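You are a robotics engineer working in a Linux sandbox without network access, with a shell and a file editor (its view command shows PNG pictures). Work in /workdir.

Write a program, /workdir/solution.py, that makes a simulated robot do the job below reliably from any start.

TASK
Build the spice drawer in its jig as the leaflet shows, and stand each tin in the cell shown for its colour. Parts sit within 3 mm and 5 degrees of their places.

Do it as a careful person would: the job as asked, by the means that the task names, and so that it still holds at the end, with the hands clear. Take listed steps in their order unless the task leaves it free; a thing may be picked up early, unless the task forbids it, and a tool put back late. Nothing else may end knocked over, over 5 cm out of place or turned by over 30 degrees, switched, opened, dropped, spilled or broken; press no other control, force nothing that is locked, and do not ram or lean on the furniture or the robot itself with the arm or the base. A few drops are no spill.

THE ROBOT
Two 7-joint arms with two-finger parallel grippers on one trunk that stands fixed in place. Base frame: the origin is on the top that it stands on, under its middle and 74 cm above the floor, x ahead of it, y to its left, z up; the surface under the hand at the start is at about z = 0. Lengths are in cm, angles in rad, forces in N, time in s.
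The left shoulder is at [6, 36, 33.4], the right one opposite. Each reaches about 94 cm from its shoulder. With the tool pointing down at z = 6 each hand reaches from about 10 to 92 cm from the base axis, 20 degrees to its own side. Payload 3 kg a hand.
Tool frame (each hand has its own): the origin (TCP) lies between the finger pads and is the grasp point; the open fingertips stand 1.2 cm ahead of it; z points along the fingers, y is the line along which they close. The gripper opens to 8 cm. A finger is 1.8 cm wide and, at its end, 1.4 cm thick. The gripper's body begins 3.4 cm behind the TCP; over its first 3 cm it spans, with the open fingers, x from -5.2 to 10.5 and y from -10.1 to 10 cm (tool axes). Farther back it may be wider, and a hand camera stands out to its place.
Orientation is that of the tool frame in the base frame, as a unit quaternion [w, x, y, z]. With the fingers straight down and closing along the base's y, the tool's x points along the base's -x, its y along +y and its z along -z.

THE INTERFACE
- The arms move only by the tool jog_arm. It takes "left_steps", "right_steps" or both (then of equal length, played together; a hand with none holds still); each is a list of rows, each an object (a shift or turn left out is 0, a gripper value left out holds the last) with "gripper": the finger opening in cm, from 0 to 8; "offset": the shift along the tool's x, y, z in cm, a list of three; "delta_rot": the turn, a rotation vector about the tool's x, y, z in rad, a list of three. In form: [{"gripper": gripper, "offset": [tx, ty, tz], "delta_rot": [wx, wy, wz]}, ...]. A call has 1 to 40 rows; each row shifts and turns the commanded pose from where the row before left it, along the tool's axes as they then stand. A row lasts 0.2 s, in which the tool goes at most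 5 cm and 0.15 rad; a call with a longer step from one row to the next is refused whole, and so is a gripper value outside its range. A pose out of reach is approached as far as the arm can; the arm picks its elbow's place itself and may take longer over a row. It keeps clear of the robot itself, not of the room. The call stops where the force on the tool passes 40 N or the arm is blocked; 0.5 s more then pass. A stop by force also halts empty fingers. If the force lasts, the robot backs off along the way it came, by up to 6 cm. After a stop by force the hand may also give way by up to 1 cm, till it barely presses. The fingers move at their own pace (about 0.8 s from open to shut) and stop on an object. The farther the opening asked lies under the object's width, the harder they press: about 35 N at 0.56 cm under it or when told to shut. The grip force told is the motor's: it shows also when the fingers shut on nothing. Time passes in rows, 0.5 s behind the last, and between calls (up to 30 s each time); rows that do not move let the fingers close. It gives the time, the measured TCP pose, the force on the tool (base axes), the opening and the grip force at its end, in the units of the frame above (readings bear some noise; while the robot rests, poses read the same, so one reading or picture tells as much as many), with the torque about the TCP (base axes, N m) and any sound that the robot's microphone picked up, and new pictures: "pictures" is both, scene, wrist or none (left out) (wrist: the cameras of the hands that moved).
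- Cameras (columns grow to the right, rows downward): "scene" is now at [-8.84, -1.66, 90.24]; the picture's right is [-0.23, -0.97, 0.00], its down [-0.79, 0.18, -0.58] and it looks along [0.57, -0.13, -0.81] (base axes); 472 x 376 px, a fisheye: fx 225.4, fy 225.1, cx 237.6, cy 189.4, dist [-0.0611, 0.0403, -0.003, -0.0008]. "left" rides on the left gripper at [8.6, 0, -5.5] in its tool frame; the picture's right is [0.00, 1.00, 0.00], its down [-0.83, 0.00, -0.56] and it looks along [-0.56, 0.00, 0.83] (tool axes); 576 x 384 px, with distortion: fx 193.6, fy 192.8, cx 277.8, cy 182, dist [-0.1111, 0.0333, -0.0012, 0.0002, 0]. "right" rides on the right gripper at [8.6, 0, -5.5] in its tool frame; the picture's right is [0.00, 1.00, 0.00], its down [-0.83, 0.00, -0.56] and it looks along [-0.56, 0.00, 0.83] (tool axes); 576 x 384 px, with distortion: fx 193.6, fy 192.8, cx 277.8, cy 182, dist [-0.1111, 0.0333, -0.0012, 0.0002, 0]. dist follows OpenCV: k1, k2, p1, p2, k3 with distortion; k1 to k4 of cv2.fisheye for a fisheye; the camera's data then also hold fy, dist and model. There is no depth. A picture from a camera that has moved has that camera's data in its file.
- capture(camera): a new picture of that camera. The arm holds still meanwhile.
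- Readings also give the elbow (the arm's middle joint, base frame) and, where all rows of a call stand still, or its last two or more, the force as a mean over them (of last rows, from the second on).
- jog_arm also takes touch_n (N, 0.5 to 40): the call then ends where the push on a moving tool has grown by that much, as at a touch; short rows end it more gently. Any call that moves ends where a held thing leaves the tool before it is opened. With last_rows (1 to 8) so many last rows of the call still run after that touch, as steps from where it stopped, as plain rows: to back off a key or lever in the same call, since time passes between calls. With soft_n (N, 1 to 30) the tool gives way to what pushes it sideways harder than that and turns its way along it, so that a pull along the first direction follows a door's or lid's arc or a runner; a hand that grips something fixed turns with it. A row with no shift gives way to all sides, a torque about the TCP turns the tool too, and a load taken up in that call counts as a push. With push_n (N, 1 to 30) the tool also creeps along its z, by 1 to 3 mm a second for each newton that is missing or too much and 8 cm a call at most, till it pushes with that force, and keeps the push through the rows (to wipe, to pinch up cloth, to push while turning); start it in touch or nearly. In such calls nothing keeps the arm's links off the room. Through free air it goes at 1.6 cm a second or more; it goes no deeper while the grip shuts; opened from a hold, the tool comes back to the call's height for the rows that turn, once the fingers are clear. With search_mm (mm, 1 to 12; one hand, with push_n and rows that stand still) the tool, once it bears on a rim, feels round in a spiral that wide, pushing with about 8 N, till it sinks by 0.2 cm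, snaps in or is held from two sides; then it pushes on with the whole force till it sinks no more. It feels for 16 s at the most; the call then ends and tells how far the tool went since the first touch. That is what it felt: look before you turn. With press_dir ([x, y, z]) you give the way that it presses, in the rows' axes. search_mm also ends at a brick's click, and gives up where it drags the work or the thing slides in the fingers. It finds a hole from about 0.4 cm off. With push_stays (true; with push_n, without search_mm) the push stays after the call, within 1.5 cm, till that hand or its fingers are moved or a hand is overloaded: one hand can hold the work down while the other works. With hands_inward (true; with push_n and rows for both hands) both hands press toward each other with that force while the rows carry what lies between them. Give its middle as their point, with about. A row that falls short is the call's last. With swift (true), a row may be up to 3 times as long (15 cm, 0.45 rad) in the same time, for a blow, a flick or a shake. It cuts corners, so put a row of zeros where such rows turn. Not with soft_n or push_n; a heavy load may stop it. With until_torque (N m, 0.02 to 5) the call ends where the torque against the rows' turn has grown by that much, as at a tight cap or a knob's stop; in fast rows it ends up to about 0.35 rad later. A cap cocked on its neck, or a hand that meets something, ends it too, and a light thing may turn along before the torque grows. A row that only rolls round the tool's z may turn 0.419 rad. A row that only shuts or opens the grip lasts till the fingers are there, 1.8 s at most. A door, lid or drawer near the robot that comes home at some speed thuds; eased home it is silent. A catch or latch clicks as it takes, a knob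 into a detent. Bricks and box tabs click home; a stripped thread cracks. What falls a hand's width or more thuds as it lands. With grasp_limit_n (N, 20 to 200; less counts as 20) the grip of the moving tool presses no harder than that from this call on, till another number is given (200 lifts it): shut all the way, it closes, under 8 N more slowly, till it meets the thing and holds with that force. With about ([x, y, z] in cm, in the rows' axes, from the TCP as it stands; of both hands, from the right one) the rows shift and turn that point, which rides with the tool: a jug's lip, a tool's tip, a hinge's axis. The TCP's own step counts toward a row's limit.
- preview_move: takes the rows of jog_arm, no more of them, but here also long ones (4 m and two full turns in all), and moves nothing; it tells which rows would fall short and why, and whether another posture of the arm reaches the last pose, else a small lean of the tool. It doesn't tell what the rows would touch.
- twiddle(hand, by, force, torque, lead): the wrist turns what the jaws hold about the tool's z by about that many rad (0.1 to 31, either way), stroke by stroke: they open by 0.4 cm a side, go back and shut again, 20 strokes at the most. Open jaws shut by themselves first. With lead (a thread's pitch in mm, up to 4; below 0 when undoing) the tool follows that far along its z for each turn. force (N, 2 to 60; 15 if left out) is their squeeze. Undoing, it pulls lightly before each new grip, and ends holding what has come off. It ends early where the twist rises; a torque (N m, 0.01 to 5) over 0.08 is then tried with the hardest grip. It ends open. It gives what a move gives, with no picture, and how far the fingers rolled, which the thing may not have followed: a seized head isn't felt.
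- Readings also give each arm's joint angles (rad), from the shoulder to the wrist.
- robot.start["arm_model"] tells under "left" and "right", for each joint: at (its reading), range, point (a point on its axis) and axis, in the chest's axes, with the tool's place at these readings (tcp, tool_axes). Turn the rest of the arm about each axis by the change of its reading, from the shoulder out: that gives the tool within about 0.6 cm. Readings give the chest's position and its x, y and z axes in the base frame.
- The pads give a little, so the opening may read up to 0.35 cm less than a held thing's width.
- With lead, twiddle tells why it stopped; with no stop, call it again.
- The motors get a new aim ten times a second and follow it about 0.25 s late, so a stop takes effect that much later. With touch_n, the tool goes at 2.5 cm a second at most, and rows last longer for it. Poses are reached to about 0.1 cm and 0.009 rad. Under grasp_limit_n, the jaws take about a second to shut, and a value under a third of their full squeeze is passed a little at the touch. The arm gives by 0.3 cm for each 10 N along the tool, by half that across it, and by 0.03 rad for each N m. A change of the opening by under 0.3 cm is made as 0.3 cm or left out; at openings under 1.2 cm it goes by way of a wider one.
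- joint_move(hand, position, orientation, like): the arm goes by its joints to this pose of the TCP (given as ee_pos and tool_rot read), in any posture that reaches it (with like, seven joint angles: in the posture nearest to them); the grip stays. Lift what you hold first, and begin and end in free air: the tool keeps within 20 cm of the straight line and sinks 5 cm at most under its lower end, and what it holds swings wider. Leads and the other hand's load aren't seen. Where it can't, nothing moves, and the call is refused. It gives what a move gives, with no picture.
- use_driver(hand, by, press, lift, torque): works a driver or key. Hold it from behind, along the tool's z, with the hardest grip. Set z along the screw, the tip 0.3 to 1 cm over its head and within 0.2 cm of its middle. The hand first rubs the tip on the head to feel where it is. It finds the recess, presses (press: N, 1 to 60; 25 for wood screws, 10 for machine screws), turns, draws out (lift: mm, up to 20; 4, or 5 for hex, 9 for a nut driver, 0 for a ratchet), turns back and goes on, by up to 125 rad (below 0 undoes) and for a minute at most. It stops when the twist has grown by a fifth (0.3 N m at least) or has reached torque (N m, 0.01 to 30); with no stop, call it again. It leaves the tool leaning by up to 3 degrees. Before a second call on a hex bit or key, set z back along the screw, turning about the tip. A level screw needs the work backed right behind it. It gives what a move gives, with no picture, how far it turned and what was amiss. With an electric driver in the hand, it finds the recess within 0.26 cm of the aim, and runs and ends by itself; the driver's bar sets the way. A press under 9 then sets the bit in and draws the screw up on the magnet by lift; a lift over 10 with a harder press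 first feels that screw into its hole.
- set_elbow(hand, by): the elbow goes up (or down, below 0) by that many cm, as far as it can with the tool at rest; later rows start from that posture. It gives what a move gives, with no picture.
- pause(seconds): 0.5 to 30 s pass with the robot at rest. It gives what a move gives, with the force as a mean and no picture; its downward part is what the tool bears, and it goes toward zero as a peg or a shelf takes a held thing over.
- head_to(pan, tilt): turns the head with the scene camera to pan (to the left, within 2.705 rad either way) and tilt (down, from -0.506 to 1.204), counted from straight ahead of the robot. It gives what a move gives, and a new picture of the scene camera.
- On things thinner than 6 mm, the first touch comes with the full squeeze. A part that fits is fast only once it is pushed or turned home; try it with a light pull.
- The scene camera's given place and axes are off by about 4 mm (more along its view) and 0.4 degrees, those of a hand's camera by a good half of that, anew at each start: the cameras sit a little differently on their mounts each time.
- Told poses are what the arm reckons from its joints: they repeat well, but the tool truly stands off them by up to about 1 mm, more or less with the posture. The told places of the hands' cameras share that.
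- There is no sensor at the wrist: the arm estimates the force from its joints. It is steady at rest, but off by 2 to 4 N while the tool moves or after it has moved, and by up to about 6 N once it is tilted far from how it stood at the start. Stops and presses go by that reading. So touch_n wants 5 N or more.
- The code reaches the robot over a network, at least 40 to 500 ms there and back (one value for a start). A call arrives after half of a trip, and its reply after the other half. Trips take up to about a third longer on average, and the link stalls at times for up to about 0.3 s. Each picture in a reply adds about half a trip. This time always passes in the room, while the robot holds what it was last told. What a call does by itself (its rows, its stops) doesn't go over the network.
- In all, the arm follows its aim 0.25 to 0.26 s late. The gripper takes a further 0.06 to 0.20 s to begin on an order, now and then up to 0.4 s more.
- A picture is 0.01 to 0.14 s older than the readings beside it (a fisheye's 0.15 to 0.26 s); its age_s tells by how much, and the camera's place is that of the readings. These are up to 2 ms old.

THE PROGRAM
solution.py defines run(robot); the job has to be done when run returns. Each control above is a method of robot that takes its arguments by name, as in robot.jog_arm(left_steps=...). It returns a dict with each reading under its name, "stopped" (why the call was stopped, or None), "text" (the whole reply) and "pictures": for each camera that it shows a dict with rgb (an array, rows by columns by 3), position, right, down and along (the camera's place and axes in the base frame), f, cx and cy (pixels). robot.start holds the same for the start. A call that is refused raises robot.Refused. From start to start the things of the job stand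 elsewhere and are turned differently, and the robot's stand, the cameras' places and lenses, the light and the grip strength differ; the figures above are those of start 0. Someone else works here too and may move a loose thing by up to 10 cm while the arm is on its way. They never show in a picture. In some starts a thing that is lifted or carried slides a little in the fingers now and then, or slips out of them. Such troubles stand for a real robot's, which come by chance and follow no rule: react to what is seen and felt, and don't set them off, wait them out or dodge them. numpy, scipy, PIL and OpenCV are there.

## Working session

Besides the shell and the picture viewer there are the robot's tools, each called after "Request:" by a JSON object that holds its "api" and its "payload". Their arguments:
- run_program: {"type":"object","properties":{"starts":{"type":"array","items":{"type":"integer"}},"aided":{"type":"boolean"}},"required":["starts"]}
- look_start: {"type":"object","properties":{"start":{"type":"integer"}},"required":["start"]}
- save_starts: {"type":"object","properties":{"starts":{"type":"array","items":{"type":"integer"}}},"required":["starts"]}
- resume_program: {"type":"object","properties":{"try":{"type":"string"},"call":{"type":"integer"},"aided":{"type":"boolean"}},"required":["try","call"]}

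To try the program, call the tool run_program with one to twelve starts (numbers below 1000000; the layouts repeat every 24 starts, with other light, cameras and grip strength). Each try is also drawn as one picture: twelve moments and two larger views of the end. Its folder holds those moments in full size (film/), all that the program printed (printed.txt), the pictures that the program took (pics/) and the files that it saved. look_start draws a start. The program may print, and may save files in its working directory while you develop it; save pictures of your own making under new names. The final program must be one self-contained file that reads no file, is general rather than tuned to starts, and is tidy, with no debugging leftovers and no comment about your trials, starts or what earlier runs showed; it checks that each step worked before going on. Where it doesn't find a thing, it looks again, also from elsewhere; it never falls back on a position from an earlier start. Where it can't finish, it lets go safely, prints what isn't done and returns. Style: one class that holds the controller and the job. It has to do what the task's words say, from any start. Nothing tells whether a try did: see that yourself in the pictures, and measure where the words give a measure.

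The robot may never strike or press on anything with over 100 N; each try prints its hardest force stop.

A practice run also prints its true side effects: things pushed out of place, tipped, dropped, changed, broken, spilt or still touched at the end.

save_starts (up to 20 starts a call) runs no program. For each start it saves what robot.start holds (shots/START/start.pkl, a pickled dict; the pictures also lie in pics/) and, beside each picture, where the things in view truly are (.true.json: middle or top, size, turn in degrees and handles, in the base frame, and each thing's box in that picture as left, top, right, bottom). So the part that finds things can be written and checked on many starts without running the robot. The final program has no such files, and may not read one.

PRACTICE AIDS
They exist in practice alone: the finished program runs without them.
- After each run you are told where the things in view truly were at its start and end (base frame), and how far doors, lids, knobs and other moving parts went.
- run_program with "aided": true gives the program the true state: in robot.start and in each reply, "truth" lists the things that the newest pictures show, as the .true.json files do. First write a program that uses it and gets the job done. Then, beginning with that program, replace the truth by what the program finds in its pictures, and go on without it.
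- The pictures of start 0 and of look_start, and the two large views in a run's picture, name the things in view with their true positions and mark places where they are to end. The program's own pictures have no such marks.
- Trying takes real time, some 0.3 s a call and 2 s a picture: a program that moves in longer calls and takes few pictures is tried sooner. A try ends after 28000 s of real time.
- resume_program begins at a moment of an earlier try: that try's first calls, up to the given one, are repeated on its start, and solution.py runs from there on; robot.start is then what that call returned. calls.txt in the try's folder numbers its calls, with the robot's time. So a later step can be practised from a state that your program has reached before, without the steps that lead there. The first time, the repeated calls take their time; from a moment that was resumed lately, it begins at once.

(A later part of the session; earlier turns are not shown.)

```bash
cd /workdir && ls && wc -l src/*.py && cat src/g_job.py
```

```text
dev
mk.sh
pics
runs
shots
solution.py
src
start0
tmp
   51 src/a_head.py
  287 src/b_vision.py
   80 src/c_kit.py
   86 src/d_tins.py
   30 src/e_leaflet.py
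  105 src/f_arms.py
  435 src/g_job.py
 1074 total


# ---------------------------------------------------------------- the job

SEATED = (0.04, 0.04, 0.02, 0.004, 0.001, 0.002)
RACKED = (0.3, 0.1, 0.03, 0.02, 0, 0.003)
HELD = (0.12, 0.01, 0.1, 0.001, 0.002, 0.001)
NUDGES = [(0, 0), (0, 0), (0.08, 0), (-0.08, 0), (0, 0.08), (0, -0.08)]


class Job:
    def __init__(self, robot):
        self.robot, self.now = robot, robot.start
        self.left, self.right = make_hand(robot.start, 'left'), make_hand(robot.start, 'right')
        self.jig = self.fixtures = self.page = self.discs = None
        self.boards = make_boards()
        self.tins = [Record(name=f'tin {k + 1}', cell=cell, frame=None, done=False) for k, cell in enumerate(CELLS)]

    # ------------------------------------------------------------ moving

    def tool(self, hand):
        w, *axis = self.now[hand.name + '_tool_rot']
        return pose(self.now[hand.name + '_ee_pos'], Rotation.from_quat([*axis, w]).as_rotvec())

    def width(self, hand):
        return self.now[hand.name + '_width']

    def jog(self, hand, rows, **options):
        """Play the rows. Tells whether they ran to their end."""
        hand.parked = False
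        for first in range(0, len(rows), 40):
            self.now = self.robot.jog_arm(**{hand.name + '_steps': rows[first:first + 40]}, **options)
            if self.now['stopped']:
                return False
        return True

    def move(self, hand, *poses, step=4.5, **options):
        return self.jog(hand, rows_through([self.tool(hand), *poses], step), **options)

    def slide(self, hand, by, step=2.0, **options):
        return self.move(hand, shifted(self.tool(hand), by), step=step, **options)

    def to_height(self, hand, z, step=2.0, **options):
        return self.slide(hand, (0, 0, z - self.tool(hand)[2, 3]), step, **options)

    def grip(self, hand, opening):
        self.jog(hand, [{'gripper': float(opening)}])
        return self.width(hand)

    def can_follow(self, hand, poses):
        poses = [self.tool(hand)] + poses[::-(len(poses) // 39 + 1)][::-1]
        try:
            reply = self.robot.preview_move(**{hand.name + '_steps': rows_through(poses, 400, 7)})
        except self.robot.Refused:
            return False
        return 'fall short' not in reply['text']

    def obstacles(self, *spared):
        """Points on all that is known to stand about, but for the spared things and those in hand."""
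        clouds = [column((0, 0, 0), (0, 0, 4), 8), column((0, 0, 0), (-4, 0, 40), 4)]
        clouds += [column((6, y, 0), (6, y, 33), 7) for y in (-36, 36)]
        spared = [id(thing) for thing in (*spared, self.left.load, self.right.load)]
        frames = [self.jig, self.fixtures, self.page] + [t.frame for t in self.boards + self.tins if id(t) not in spared]
        for frame in filter(None, frames):
            clouds.append(carry(world(frame), TIN_SURFACE if frame.shape is TIN else surface(frame.shape.blocks)))
        return np.concatenate(clouds)

    def room(self, hand):
        room = hand_room(self.width(hand))
        if hand.load:
            corners = grid(*bounds(surface(hand.load.frame.shape.blocks, 99)))
            room = np.r_[room, [bounds(carry(relative(hand.load.frame), corners))]]
        return room

    def travel(self, hand, goal, height=CRUISE):
        other = self.right if hand is self.left else self.left
        if self.jig and not other.parked:
            self.park(other)
        self.follow(hand, goal, height)

    def follow(self, hand, goal, height):
        for way in ways(hand, self.tool(hand), goal, self.room(hand), self.obstacles(), height):
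            if self.can_follow(hand, way):
                if not self.move(hand, *way):
                    raise RuntimeError(f'the {hand.name} arm was stopped on its way')
                if np.any(np.greater(apart(self.tool(hand), goal), (0.3, 0.02))):
                    self.move(hand, goal)
                if np.all(np.less(apart(self.tool(hand), goal), (0.5, 0.04))):
                    return
                break
        raise RuntimeError(f'the {hand.name} hand finds no way to {np.round(goal[:3, 3])}')

    def park(self, hand):
        self.follow(hand, downward((30, 62 * hand.side, 35), 0.5 * hand.side), 33)
        hand.parked = True

    # ------------------------------------------------------------ looking

    def look(self, hand, error=ARM_JITTER):
        picture = self.robot.capture(camera=hand.name)['pictures'][hand.name]
        tool = make_frame(told_pose(picture) @ inverse(hand.told), play=make_play(error),
                          shape=gripper_shape(max(self.width(hand), 0.1)))
        return make_view(picture, make_frame(hand.mount.local, tool, hand.mount.play), tool)

    def look_from(self, hand, goal, height=CRUISE):
        self.travel(hand, goal, height)
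        return self.look(hand, ARM_ERROR)

    def stage(self, views, bodies):
        """Have the views match these bodies; all else that is known to stand about only hides them."""
        things = [t.frame for t in self.boards + self.tins if t is not self.left.load and t is not self.right.load]
        known = [f for f in [self.jig, self.fixtures, self.page] + things if f and not any(f is b for b in bodies)]
        for view in views:
            view.bodies = [facing(view, body) if body.shape is TIN else body for body in bodies]
            view.screens = known + ([view.tool] if view.tool else [])

    def at_jig(self, x, y, z, yaw=0.0, pitch=0.0):
        return downward((*carry(world(self.jig), (x, y, 0))[:2], z), yaw_of(world(self.jig)) + yaw, pitch)

    def built(self):
        return [self.jig] + [board.frame for board in self.boards if board.done]

    def overview(self, aside=0.0):
        """Views of the whole table: by the head, with both arms out of its way, and by the hands from high up."""
        for hand in (self.right, self.left):
            if not hand.parked:
                self.park(hand)
        picture = self.robot.capture(camera='scene')['pictures']['scene']
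        views = [make_view(picture, make_frame(told_pose(picture), play=make_play((0.4, 0.4, 0.5, 0.005, 0.005, 0.005))))]
        for hand, places in ((self.right, [(38, -48), (56, -42), (54, -12), (33, -15)]), (self.left, [(33, 10)])):
            self.grip(hand, 0)
            views += [self.look_from(hand, downward((x - aside / 3, y - aside * hand.side, 33), 0, -0.44), 33)
                      for x, y in places]
            if hand is self.right:
                self.park(hand)
        return views

    def find_jig(self, views):
        jig = make_frame(pose((30, 5, 0)), play=make_play((1, 1, 0, 0, 0, 0.05)), shape=DRAWER)
        views = [views[0], *views[-2:]]
        self.stage(views, [jig])
        search(views, jig, grid(span(14, 0.6), span(35, 0.6), [0], [0], [0], span(0.18, 0.06)), 1.6)
        search(views[1:], jig, grid(span(2, 0.25), span(2, 0.25), [0], [0], [0], span(0.06, 0.02)))
        fit(views[1:], [jig.play])
        if found_share(jig) < 0.45:
            raise RuntimeError('the jig is not found')
        rebase(jig)
        self.jig, self.fixtures = jig, make_frame(pose(), jig, shape=FIXTURES)
        for board in self.boards:
            self.rack(board, board.racked[0, 3])

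    def find_leaflet(self, views):
        foot = make_frame(world(self.jig) @ pose((25, 0, 0)), play=make_play((1, 1, 0, 0, 0, 0.05)))
        self.page = make_frame(pose(turn=(0, PAGE_LEAN, 0)), foot, make_play((0, 0, 0.3, 0, 0.02, 0)), PAGE)
        self.stage(views, [self.page])
        search(views, self.page, grid(span(6, 0.5), span(6, 0.5), [0], [0], [0], span(0.15, 0.025)), 2, foot)
        fit(views, [foot.play, self.page.play], (8, 6, 4, 3, 2))
        if found_share(self.page) < 0.4:
            raise RuntimeError('the leaflet is not found')

    def read_leaflet(self, views):
        foot = self.page.parent
        close = self.look_from(self.left, downward(carry(world(foot), (-6, -11, 15)), yaw_of(world(foot)), 0.26))
        self.stage(views + [close], [self.page])
        fit(views + [close], [foot.play, self.page.play])
        self.discs = disc_colours(close, self.page)

    def calibrate(self, views):
        """Find how the cameras sit on their mounts from how the drawer looks from several sides."""
        self.grip(self.left, 8)
        close = [self.look_from(self.left, self.at_jig(*place)) for place in (
            (10, -14, 14), (9, -2, 14, 0.87), (14, 0, 22, 0, -0.17), (9, 6, 14, -np.pi / 2))]
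        wrists = views[1:] + close
        self.stage(views + close, [self.jig])
        for view in close:
            rebase(self.jig)
            supposed = self.jig.local
            search([view], self.jig, grid(span(0.7, 0.1), span(0.7, 0.1), span(0.4, 0.1), [0], [0], [0]), 1.0)
            view.tool.play.off[:3] = (supposed - self.jig.local)[:3, 3] @ view.tool.local[:3, :3]
            self.jig.local = supposed
        mounts = [self.left.mount, self.right.mount]
        fit(wrists, [frame.play for frame in [self.jig] + mounts + [view.tool for view in wrists]], (4, 3, 3, 2))
        if found_share(self.jig) < 0.5:
            raise RuntimeError('the drawer does not look as it should')
        fit(views[:1], [views[0].camera.play])
        rebase(self.jig, (0.15, 0.15, 0.07, 0.002, 0.002, 0.004))
        for hand in (self.left, self.right):
            hand.mount = make_frame(relative(hand.mount), play=make_play((0.08, 0.04, 0.04, 0.0015, 0.0015, 0.0015)))

    def find_tins(self, views):
        """Find the tins that aren't in their cells yet, and tell by their colours which is which."""
        wanted = [k for k, tin in enumerate(self.tins) if not tin.done]
        for k in wanted:
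            self.tins[k].frame = None
        self.stage(views, [])
        feet, scores = tin_map(views, np.arange(-6, 76, 0.4), np.arange(-68, 40, 0.4))
        for frame, taken in ((self.jig, [(-4, 22, -19, 19, -1, 1), (-8, 23, 19, 46, -1, 1)]),
                             (self.page.parent, [(-1, 18, -22, 22, -1, 1)]),
                             (make_frame(pose()), [(-9, 8, -7, 7, -1, 1)] + mirrored((-9, 13, 27, 45, -1, 1)))):
            scores[within(carry(inverse(world(frame)), feet), np.reshape(taken, (-1, 3, 2)))] = 0
        guesses = peaks(feet, scores, len(wanted) + 2)
        frames = [make_frame(pose(foot), play=make_play((0.5, 0.5, 0, 0, 0, 0)), shape=TIN) for foot, _ in guesses]
        self.stage(views[1:], frames)
        fit(views[1:], [frame.play for frame in frames])
        merits = [score + found_share(*[v.bodies[k] for v in views[1:]]) / 2 for k, (_, score) in enumerate(guesses)]
        frames = [frames[k] for k in np.argsort(merits)[::-1][:len(wanted)] if merits[k] > 0.55]
        if len(frames) < len(wanted):
            raise RuntimeError('not all tins are found')
        self.stage(views, frames)
        seen = tints([[tin_colour(view, frame) for frame in frames] for view in views])
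        shown = tints([self.discs[wanted]])
        for k, choice in zip(wanted, linear_sum_assignment(((shown[:, None] - seen) ** 2).sum(-1))[1]):
            self.tins[k].frame = frames[choice]

    def survey(self):
        views = self.overview()
        self.find_jig(views)
        self.find_leaflet(views)
        self.calibrate(views)
        self.read_leaflet(views)
        self.find_tins(views)

    # ------------------------------------------------------------ boards

    def rack(self, board, x):
        """Suppose the board to stand upright in its lane, that far along."""
        board.frame = make_frame(pose((x, *board.racked[1:3, 3])), self.jig, make_play(RACKED), board.shape)

    def grip_pose(self, board, along, pitch=0.0):
        T = world(board.frame)
        return downward(carry(T, (along, 0, board.height - 0.6)), yaw_of(T), pitch)

    def sight_racked(self, board, along, pitch=0.0):
        """Hover over a board in the rack and see where it stands. Gives the pose to grip it in."""
        hand = self.left
        self.grip(hand, board.thick + 1.4)
        self.travel(hand, shifted(self.grip_pose(board, along, pitch), (0, 0, 4.5)), 14)
        view, x = self.look(hand), relative(board.frame)[0, 3]
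        for reach in (1.5, 10):
            self.rack(board, x)
            self.stage([view], [board.frame])
            search([view], board.frame, grid([0], span(0.25, 0.05), [0], [0], [0], [0]), 1.0)
            view.bodies = [make_frame(pose(), board.frame, shape=crosswise(board.shape))]
            search([view], view.bodies[0], grid(span(reach, 0.05), [0], [0], [0], [0], [0]), 1.0, board.frame, reach / 3)
            view.bodies = [board.frame]
            fit([view], [board.frame.play])
            if found_share(board.frame) > 0.45:
                return self.grip_pose(board, along, pitch)
        raise RuntimeError(f'the {board.name} is not in its lane')

    def clasp(self, board, grip):
        hand = self.left
        self.move(hand, shifted(grip, (0, 0, 2.3)))
        if not self.move(hand, grip, step=0.5, touch_n=10):
            raise RuntimeError(f'the fingers met something at the {board.name}')
        if abs(self.grip(hand, 0) - board.thick) > 0.25:
            raise RuntimeError(f'the {board.name} is not between the fingers')

    def draw_out(self, board):
        """Slide a board that stands too near the shoulder along its lane till the upright hand reaches it."""
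        hand, along = self.left, min(board.half - 1.4, 6.5)
        lane = world(board.frame)[:3, 0]
        start = carry(world(board.frame), (board.grip, 0, 0))
        by = next(d for d in np.arange(0, 20, 0.5) if np.linalg.norm((start + d * lane)[:2] - hand.shoulder) > 31)
        if by < 0.6:
            return
        radius = polar(hand, self.grip_pose(board, along))[0]
        self.clasp(board, self.sight_racked(board, along, -0.05 * max(32 - radius, 0)))
        before = self.tool(hand)[:3, 3]
        self.slide(hand, by * lane + (0, 0, 0.1), 0.5, touch_n=15)
        self.grip(hand, board.thick + 1.4)
        board.frame.local = board.frame.local @ pose(((self.tool(hand)[:3, 3] - before) @ lane, 0, 0))
        self.slide(hand, (0, 0, 4))

    def take_board(self, board):
        hand = self.left
        self.draw_out(board)
        self.clasp(board, self.sight_racked(board, board.grip))
        board.lane, board.taken = board.frame, self.tool(hand)
        x, _, z = carry(inverse(board.taken), world(board.frame)[:3, 3])
        self.hold(hand, board, pose((x, 0, z), (0, np.pi, 0)))
        self.to_height(hand, 12, 1.5)

    def hold(self, hand, thing, local):
        """Note a thing as held, and how it shows in the fingers while it still stands level."""
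        thing.frame, hand.load = make_frame(local, play=make_play(HELD), shape=thing.frame.shape), thing
        view = self.look(hand)
        self.sight_held(hand, [view], [])
        thing.shown = relative(thing.frame)
        thing.shown = self.slip(thing, view, np.zeros((1, 6))) @ thing.shown

    def sight_held(self, hand, views, built):
        """Measure the thing in the hand and what is built in the same pictures."""
        held = hand.load.frame
        self.stage(views, built)
        for view in views:
            body = make_frame(held.local, view.tool, held.play, held.shape)
            view.bodies.append(facing(view, body) if held.shape is TIN else body)
        fit(views, [frame.play for frame in [held, hand.mount] + built + [view.tool for view in views]], (5, 4, 3, 2))
        return found_share(*[view.bodies[-1] for view in views])

    def slip(self, board, view, offsets):
        """How a board has moved in the fingers, by these offsets or close to one, since it was taken."""
        swivel = make_frame(pose(), view.tool, make_play((0.1, 0.01, 0.05, 0.001, 0.02, 0.001)))
        body = make_frame(board.shown, swivel, shape=crosswise(board.shape))
        view.bodies, view.screens = [body], [view.tool]
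        search([view], body, offsets, 1.0, swivel, np.array([0.1, 1, 0.05, 1, 0.02, 1]))
        body.shape = board.shape
        fit([view], [swivel.play], (3, 2))
        return relative(swivel)

    def sits_fast(self, board, view):
        """Whether the board is still as it was taken. A short one shows too little of how it is tilted."""
        change = self.slip(board, view, grid(span(0.6, 0.05), [0], span(0.6, 0.15) + 0.3, [0], span(0.15, 0.015), [0]))
        return (found_share(*view.bodies) > 0.45 and abs(change[0, 3]) < 0.25 and abs(change[2, 3]) < 0.4
                and abs(turn_of(change)[1]) < (0.032 if board.half > 10 else 0.085))

    def hosts(self, board):
        """The boards in the drawer that this one crosses."""
        return [host for host in self.boards if host.done and abs(host.seated[:3, 0] @ board.seated[:3, 0]) < 0.5]

    def slot_pose(self, board):
        """Where a board has to stand to meet the slots of those that it crosses."""
        nominal, crossings = world(self.jig) @ board.seated, []
        for host in self.hosts(board):
            point = np.array([carry(inverse(board.seated), host.seated[:3, 3])[0], 0, 3])
            moved = inverse(nominal) @ world(host.frame) @ inverse(host.seated) @ board.seated
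            crossings.append((point[0], *(carry(moved, point) - point)[:2]))
        if not crossings:
            return nominal
        along, dx, dy = np.transpose(crossings)
        yaw, y = np.polyfit(along, dy, 1)
        return nominal @ pose((dx.mean(), y, 0), (0, 0, yaw))

    def over_slot(self, board, foot, nudge=(0, 0)):
        """The tool pose that holds the board's foot at that height, in line with its slots."""
        return self.slot_pose(board) @ pose((*nudge, foot - FLOOR)) @ inverse(relative(board.frame))

    def line_up(self, board, foot, nudge, views):
        """Bring the board's foot to that height, in line with its slots. Gives the shift that is still missing, or
        None where the board has moved in the fingers."""
        hand, ends = self.left, grid((-board.half, board.half), [0], [0])
        for tries in range(4):
            views = views + [self.look(hand)]
            if not self.sits_fast(board, views[-1]):
                return None
            self.sight_held(hand, views, self.built())
            tool, goal = world(views[-1].tool), self.over_slot(board, foot, nudge)
            miss = carry(goal @ relative(board.frame), ends) - carry(tool @ relative(board.frame), ends)
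            if tries == 3 or np.all(np.abs(miss) < (0.08, 0.08, 0.25)):
                return miss.mean(0)
            above = shifted(goal, (0, 0, 0.7))
            self.jog(hand, rows_through([tool, above], 0.7) + rows_through([above, goal], 0.18))

    def enter(self, board, entry, nudge, views):
        """Line the board up over its slots and start it in them. Tells whether it went in level."""
        hand, held = self.left, relative(board.frame)
        miss = self.line_up(board, entry + 0.35, nudge, views)
        if miss is None:
            return False
        hover = shifted(self.tool(hand), miss * (0.6, 0.6, 1)) @ held
        way = [hover @ pose((x, 0, z), (0, pitch, 0)) @ inverse(held) for x, z, pitch in board.way_in]
        return self.move(hand, *way, step=0.13, touch_n=15) and self.sits_fast(board, self.look(hand))

    def insert(self, board, nudge):
        """Lower the board through its slots as far as it goes freely. Tells whether it has entered them all."""
        hand, views = self.left, []
        hover = self.over_slot(board, board.entries[0][0] + 1.2, (board.entries[0][1], 0))
        if board.half > 12:
            self.travel(hand, hover @ pose((7, 0, 0)), 15)
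            views = [self.look(hand)]
            self.move(hand, hover)
        else:
            self.travel(hand, hover, 15)
        for k, (entry, shift) in enumerate(board.entries):
            if k and not self.to_height(hand, self.over_slot(board, entry + 0.35)[2, 3], 0.2, touch_n=12):
                return False
            if not self.enter(board, entry, np.add(nudge, (shift, 0)), views):
                return False
        self.to_height(hand, self.over_slot(board, FLOOR + board.drop)[2, 3], 0.2, touch_n=12)
        return True

    def put_back(self, board):
        """Stand the held board in its lane again, which levels it."""
        hand = self.left
        self.to_height(hand, 17, 0.4)
        self.travel(hand, shifted(board.taken, (0, 0, 6.5)))
        self.slide(hand, (0, 0, -6.7), 0.25, touch_n=12)
        self.let_go(board, board.lane)

    def let_go(self, board, frame):
        self.grip(self.left, board.thick + 1.2)
        self.left.load, board.frame = None, frame
        self.to_height(self.left, 11)

    def press_home(self, board):
        """Press on a board with shut fingers, and feel whether its top is down where it belongs."""
        hand = self.left
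        top = self.grip_pose(board, board.grip) @ pose((0, 0, -1.8))
        self.grip(hand, 0)
        if apart(self.tool(hand), top)[0] > 6 or apart(self.tool(hand), top)[1] > 0.1:
            self.travel(hand, shifted(top, (0, 0, 5)), 12)
        self.move(hand, shifted(top, (0, 0, 3)), step=1, touch_n=12)
        for force in (12, 28):
            self.to_height(hand, top[2, 3] - force / 20, 0.25, touch_n=force)
            seated = self.tool(hand)[2, 3] < top[2, 3] + 0.25
            if seated:
                break
        self.to_height(hand, 11)
        if not seated:
            raise RuntimeError(f'the {board.name} does not sit in its place')

    def mount_board(self, board):
        for nudge in NUDGES:
            self.take_board(board)
            if self.insert(board, nudge):
                self.let_go(board, make_frame(board.seated, self.jig, make_play(SEATED), board.shape))
                self.press_home(board)
                board.done = True
                return
            self.put_back(board)
            for host in self.hosts(board):
                self.press_home(host)
        raise RuntimeError(f'the {board.name} does not go into its slots')

    # ------------------------------------------------------------ the whole

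    def run(self):
        self.survey()
        for board in self.boards:
            self.mount_board(board)


def run(robot):
    Job(robot).run()
```

```bash
cd /workdir && cat src/a_head.py src/c_kit.py src/f_arms.py
```

```text
"""Build the spice drawer in its jig and stand the tins in their cells. Lengths in cm, angles in rad."""
from types import SimpleNamespace as Record

import cv2
import numpy as np
from scipy.ndimage import gaussian_filter1d, maximum_filter
from scipy.optimize import linear_sum_assignment
from scipy.spatial import cKDTree
from scipy.spatial.transform import Rotation


# ---------------------------------------------------------------- poses (4 x 4 matrices)

def pose(place=(0, 0, 0), turn=(0, 0, 0)):
    T = np.eye(4)
    T[:3, :3] = cv2.Rodrigues(np.array(turn, float))[0]
    T[:3, 3] = place
    return T


def inverse(T):
    S = np.eye(4)
    S[:3, :3] = T[:3, :3].T
    S[:3, 3] = -T[:3, :3].T @ T[:3, 3]
    return S


def carry(T, points):
    return np.asarray(points, float) @ T[:3, :3].T + T[:3, 3]


def turn_of(T):
    return Rotation.from_matrix(T[:3, :3]).as_rotvec()


def yaw_of(T):
    return float(np.arctan2(-T[0, 1], T[1, 1]))


def wrap(angle):
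    return (angle + np.pi) % (2 * np.pi) - np.pi


def downward(place=(0, 0, 0), yaw=0.0, pitch=0.0):
    """Tool pose with the fingers down; a positive pitch tips them away from the camera's side."""
    return pose(place, (0, 0, yaw)) @ pose(turn=(0, np.pi - pitch, 0))


def shifted(T, by):
    return pose(by) @ T


# ---------------------------------------------------------------- the kit
# The jig's frame lies on the table under the middle of the drawer front's inner face, x towards the back.
# A board's frame lies in the middle of its lower edge, x along it.

STRAIGHT_IN = [(0, -0.25, 0), (0, -1.25, 0)]
ONE_END_FIRST = [(-0.25, 0.05, 0.012), (-0.25, -0.35, 0.025), (0.12, -0.35, 0.025), (0.12, -0.75, 0), (0, -1.25, 0)]


def mirrored(*boxes):
    return list(boxes) + [(x0, x1, -y1, -y0, z0, z1) for x0, x1, y0, y1, z0, z1 in boxes]


def notches(places, y0, y1, z0, z1, half=0.35):
    return [(x - half, x + half, y0, y1, z0, z1) for x in places]


def divider_shape(half, slots, chamfered, mouth):
    """A divider whose top is chamfered to that distance on both sides of some places."""
    return make_shape([(-half, half, -0.3, 0.3, 0, 3.6)], slots + notches(chamfered, -0.3, 0.3, 3.45, 3.6, mouth),
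                      vague=notches(np.add.outer(chamfered, (-mouth, mouth)).ravel(), -1, 1, 3.4, 3.5, 0.05))


def side_shape(inner):
    return make_shape([(-9.6, 10.4, -0.6, 0.6, 0, 5.2), (-10.4, -9.6, -0.3, 0.3, 0, 5.2)],
                      notches((-4.3, 1.7, 8), 0, 0.6 * inner, 0, 5.2),
                      vague=[(7.4, 8.6, -1, 1, -1, 6), (-11, -9.61, -1, 1, -1, 6)])


def joined(a, b):
    return Record(lines=np.r_[a.lines, b.lines + a.lines.max() + 1],
                  **{key: np.r_[getattr(a, key), getattr(b, key)] for key in ('blocks', 'points', 'axes')})


def make_board(name, shape, racked, place, yaw=0.0, grip=0.0, entries=((6.0, 0),), way_in=STRAIGHT_IN, drop=0.0):
    """A board with its places in rack and drawer, and how it is handled.

    grip: where along it the fingers go. entries: the heights of its foot at which it meets slots, each with a shift
    along it that keeps its shoulder free. way_in: its shifts along and down, and its tilts, from just over a slot on.
    drop: how far over the floor the hand must leave it to stay off the drawer's front."""
    low, high = shape.blocks[:, :, 0].min(0), shape.blocks[:, :, 1].max(0)
    return Record(name=name, shape=shape, half=high[0], thick=high[1] - low[1], height=high[2],
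                  racked=pose((*racked, RACK_FLOOR)), seated=pose((*place, FLOOR), (0, 0, yaw)),
                  grip=grip, entries=entries, way_in=way_in, drop=drop, frame=None, done=False)


def make_boards():
    """The boards in the order of the leaflet."""
    across, groove_and_fork = -np.pi / 2, ((FRONT_TOP, 0.25), (3.7, -0.02))
    return [make_board('left side', LEFT_SIDE, (7.1, 21.5), (9.6, 15.3), grip=-1.0, entries=groove_and_fork),
            make_board('right side', RIGHT_SIDE, (7.1, 25.2), (9.6, -15.3), grip=-1.0, entries=groove_and_fork),
            make_board('back', BACK, (7.5, 28.9), (17.6, 0), across, way_in=ONE_END_FIRST),
            make_board('rear long divider', LONG, (7.5, 32.6), (11.3, 0), across),
            make_board('front long divider', LONG, (7.5, 36.3), (5.3, 0), across, drop=1.3)] + [
        make_board(f'short divider {k + 1}', SHORT, racked, (10.65, 6 * k - 9), grip=2.15, entries=((6.0, -0.1), (2.6, 0)))
        for k, racked in enumerate([(15.9, 40), (15.9, 43.7), (-1, 40), (-1, 43.7)])]


FLOOR, RACK_FLOOR, FRONT_TOP = 0.8, 0.6, 8.2
SLOTS = (-9, -3, 3, 9)
DRAWER = joined(make_shape([(0, 18.25, -15.9, 15.9, 0, FLOOR), (-1.6, 0, -17.5, 17.5, 0, FRONT_TOP)],
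                           mirrored((-0.83, 0, 14.95, 15.65, FLOOR, FRONT_TOP))),
                make_shape([(-2.07, -1.6, -17.5, 17.5, 0, FRONT_TOP)]))
FIXTURES = make_shape([(-7.5, 22.5, 19.5, 45.5, 0, 2.1), (-5.5, -2.07, -2, 2, 2, 6)]
                      + mirrored((18.1, 21.5, 13.6, 17.2, 0, 3.6)), spacing=50)
LEFT_SIDE, RIGHT_SIDE = side_shape(-1), side_shape(1)
BACK = make_shape([(-14.7, 14.7, -0.6, 0.6, 0, 5.2), (-15.25, 15.25, -0.3, 0.3, 0, 5.2)],
                  notches(SLOTS, -0.6, -0.05, 0, 5.2),
                  vague=[(14.6, 16, -1, 1, -1, 6), (-16, -14.6, -1, 1, -1, 6)])
LONG = divider_shape(15.23, notches(SLOTS, -0.3, 0.3, 1.77, 3.6), SLOTS, 0.5)
SHORT = divider_shape(6.7, notches((-5.35, 0.65), -0.3, 0.3, 0, 1.83), (-6.7, 6.7), 0.15)


def gripper_shape(opening):
    """What of the hand shows in its own camera, a little enlarged, in the tool's frame."""
    half = opening / 2
    return make_shape([(-3.4, 3.4, -10.2, 10.2, -9, -3.3)] + mirrored(
        (-1.1, 1.1, half - 0.02, half + 1.6, -1.2, 1.4), (-1.25, 1.25, half + 0.2, half + 2.3, -2.2, -1.2),
        (-1.25, 1.25, half + 0.2, half + 2.9, -3.3, -2.2)), spacing=50)



# ---------------------------------------------------------------- arms, and ways for them

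CRUISE = 17.0
MOUNT_ERROR = (0.17, 0.17, 0.17, 0.003, 0.003, 0.003)
ARM_ERROR = (0.05, 0.05, 0.05, 0.0015, 0.0015, 0.0015)
ARM_JITTER = (0.01, 0.01, 0.01, 0.0004, 0.0004, 0.0004)


def make_hand(start, name):
    model, tool = start['arm_model'][name], pose(start[name + '_ee_pos'])
    tool[:3, :3] = Rotation.from_matrix(np.transpose(model['tool_axes'])).as_matrix()
    told = inverse(tool) @ told_pose(start['pictures'][name])
    return Record(name=name, side=1 if name == 'left' else -1, load=None, parked=False, told=told,
                  mount=make_frame(told, play=make_play(MOUNT_ERROR)),
                  shoulder=np.add(model['point'][0], start['chest position'])[:2])


def hand_room(opening):
    """The boxes that a hand and its wrist fill, in the tool's frame."""
    half = opening / 2
    return np.reshape([(-5.2, 10.5, -10.1, 10.1, -11, -3.4), (-6, 6, -6, 6, -28, -11)] + mirrored(
        (-0.9, 0.9, half, half + 1.5, -1.2, 1.2), (-1.1, 1.1, half, half + 2.8, -3.4, -1.2)), (-1, 3, 2))


def bounds(points):
    return np.c_[points.min(0), points.max(0)]


def surface(blocks, spacing=1.5):
    """Points all over the tops and sides of some boxes."""
    clouds = []
    for block in blocks:
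        points = grid(*[np.linspace(low, high, int((high - low) / spacing) + 2) for low, high in block])
        clouds.append(points[(points == block[:, 1]).any(1) | (points[:, :2] == block[:2, 0]).any(1)])
    return np.concatenate(clouds)


def column(foot, top, radius):
    return np.concatenate([ring(radius, 0, span(3, 0.4)) + centre for centre in np.linspace(foot, top, 12)])


def clearance(cloud, room, T):
    """The gap between a cloud of points and the boxes of a room at that pose."""
    points = carry(inverse(T), cloud[np.abs(cloud - T[:3, 3]).max(1) < 30])[:, None]
    gaps = np.maximum(np.maximum(room[:, :, 0] - points, points - room[:, :, 1]), 0)
    return np.linalg.norm(gaps, axis=-1).min(initial=10)


def polar(hand, T):
    """A tool pose about the hand's shoulder: radius, bearing, height, yaw off the bearing, pitch."""
    x, y = T[:2, 3] - hand.shoulder
    bearing, yaw, middle = np.arctan2(y, x), yaw_of(T), -hand.side * np.pi / 4
    pitch = np.arctan2(T[0, 2] * np.cos(yaw) + T[1, 2] * np.sin(yaw), -T[2, 2])
    return np.array([np.hypot(x, y), bearing, T[2, 3], middle + wrap(yaw - bearing - middle), pitch])


def may_reach(hand, T):
    """A rough test by the wrist's distance and twist."""
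    wrist = np.linalg.norm(carry(T, (0, 0, -20.7))[:2] - hand.shoulder)
    return 30.5 < wrist < 79 and abs(polar(hand, T)[3] + hand.side * np.pi / 4) < 2.6


def sweep(hand, stops):
    """Closely spaced poses through some polar ones."""
    poses = []
    for a, b in zip(stops, stops[1:]):
        count = int(np.ceil(np.linalg.norm((b - a) / (4, 4 / max(a[0], b[0]), 4, 0.13, 0.13))))
        for radius, bearing, z, yaw, pitch in np.linspace(a, b, count + 1)[1:]:
            place = hand.shoulder + radius * np.array([np.cos(bearing), np.sin(bearing)])
            poses.append(downward((*place, z), yaw + bearing, pitch))
    return poses


def ways(hand, start, goal, room, cloud, height=CRUISE):
    """Ways up, around the shoulder and down again on which the room stays clear of the cloud."""
    a, b = polar(hand, start), polar(hand, goal)
    for z in (height, height + 8, 40):
        over_a, over_b = (np.r_[p[:2], max(p[2], z), p[3:]] for p in (a, b))
        for radius in (None, 36, 48, 60):
            inner = [np.r_[radius, p[1:4], 0] for p in (over_a, over_b) if radius]
            across = sweep(hand, [over_a, *inner, over_b])
            margin = min(1.2, *(clearance(cloud, room, T) - 0.1 for T in across[:1] + across[-1:]), 1.2)
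            if margin > 0 and all(clearance(cloud, room, T) > margin for T in across):
                yield sweep(hand, [a, over_a]) + across + sweep(hand, [over_b, b])[:-1] + [goal]


def rows_through(poses, step=4.5, turn=0.14):
    """The rows of jog_arm that lead from the first pose through the others, each making up for the last's rounding."""
    rows, reached = [], poses[0]
    for a, b in zip(poses, poses[1:]):
        change = inverse(a) @ b
        shift, spin = change[:3, 3], turn_of(change)
        count = int(max(np.linalg.norm(shift) / step, np.linalg.norm(spin) / turn)) + 1
        for part in np.linspace(0, 1, count + 1)[1:]:
            change = inverse(reached) @ a @ pose(part * shift, part * spin)
            rows.append({'offset': change[:3, 3].round(2).tolist(), 'delta_rot': turn_of(change).round(3).tolist()})
            reached = reached @ pose(*rows[-1].values())
    return rows


def apart(A, B):
    """How far two poses differ: in place, and in turn."""
    return np.linalg.norm(A[:3, 3] - B[:3, 3]), np.linalg.norm(turn_of(inverse(A) @ B))
```

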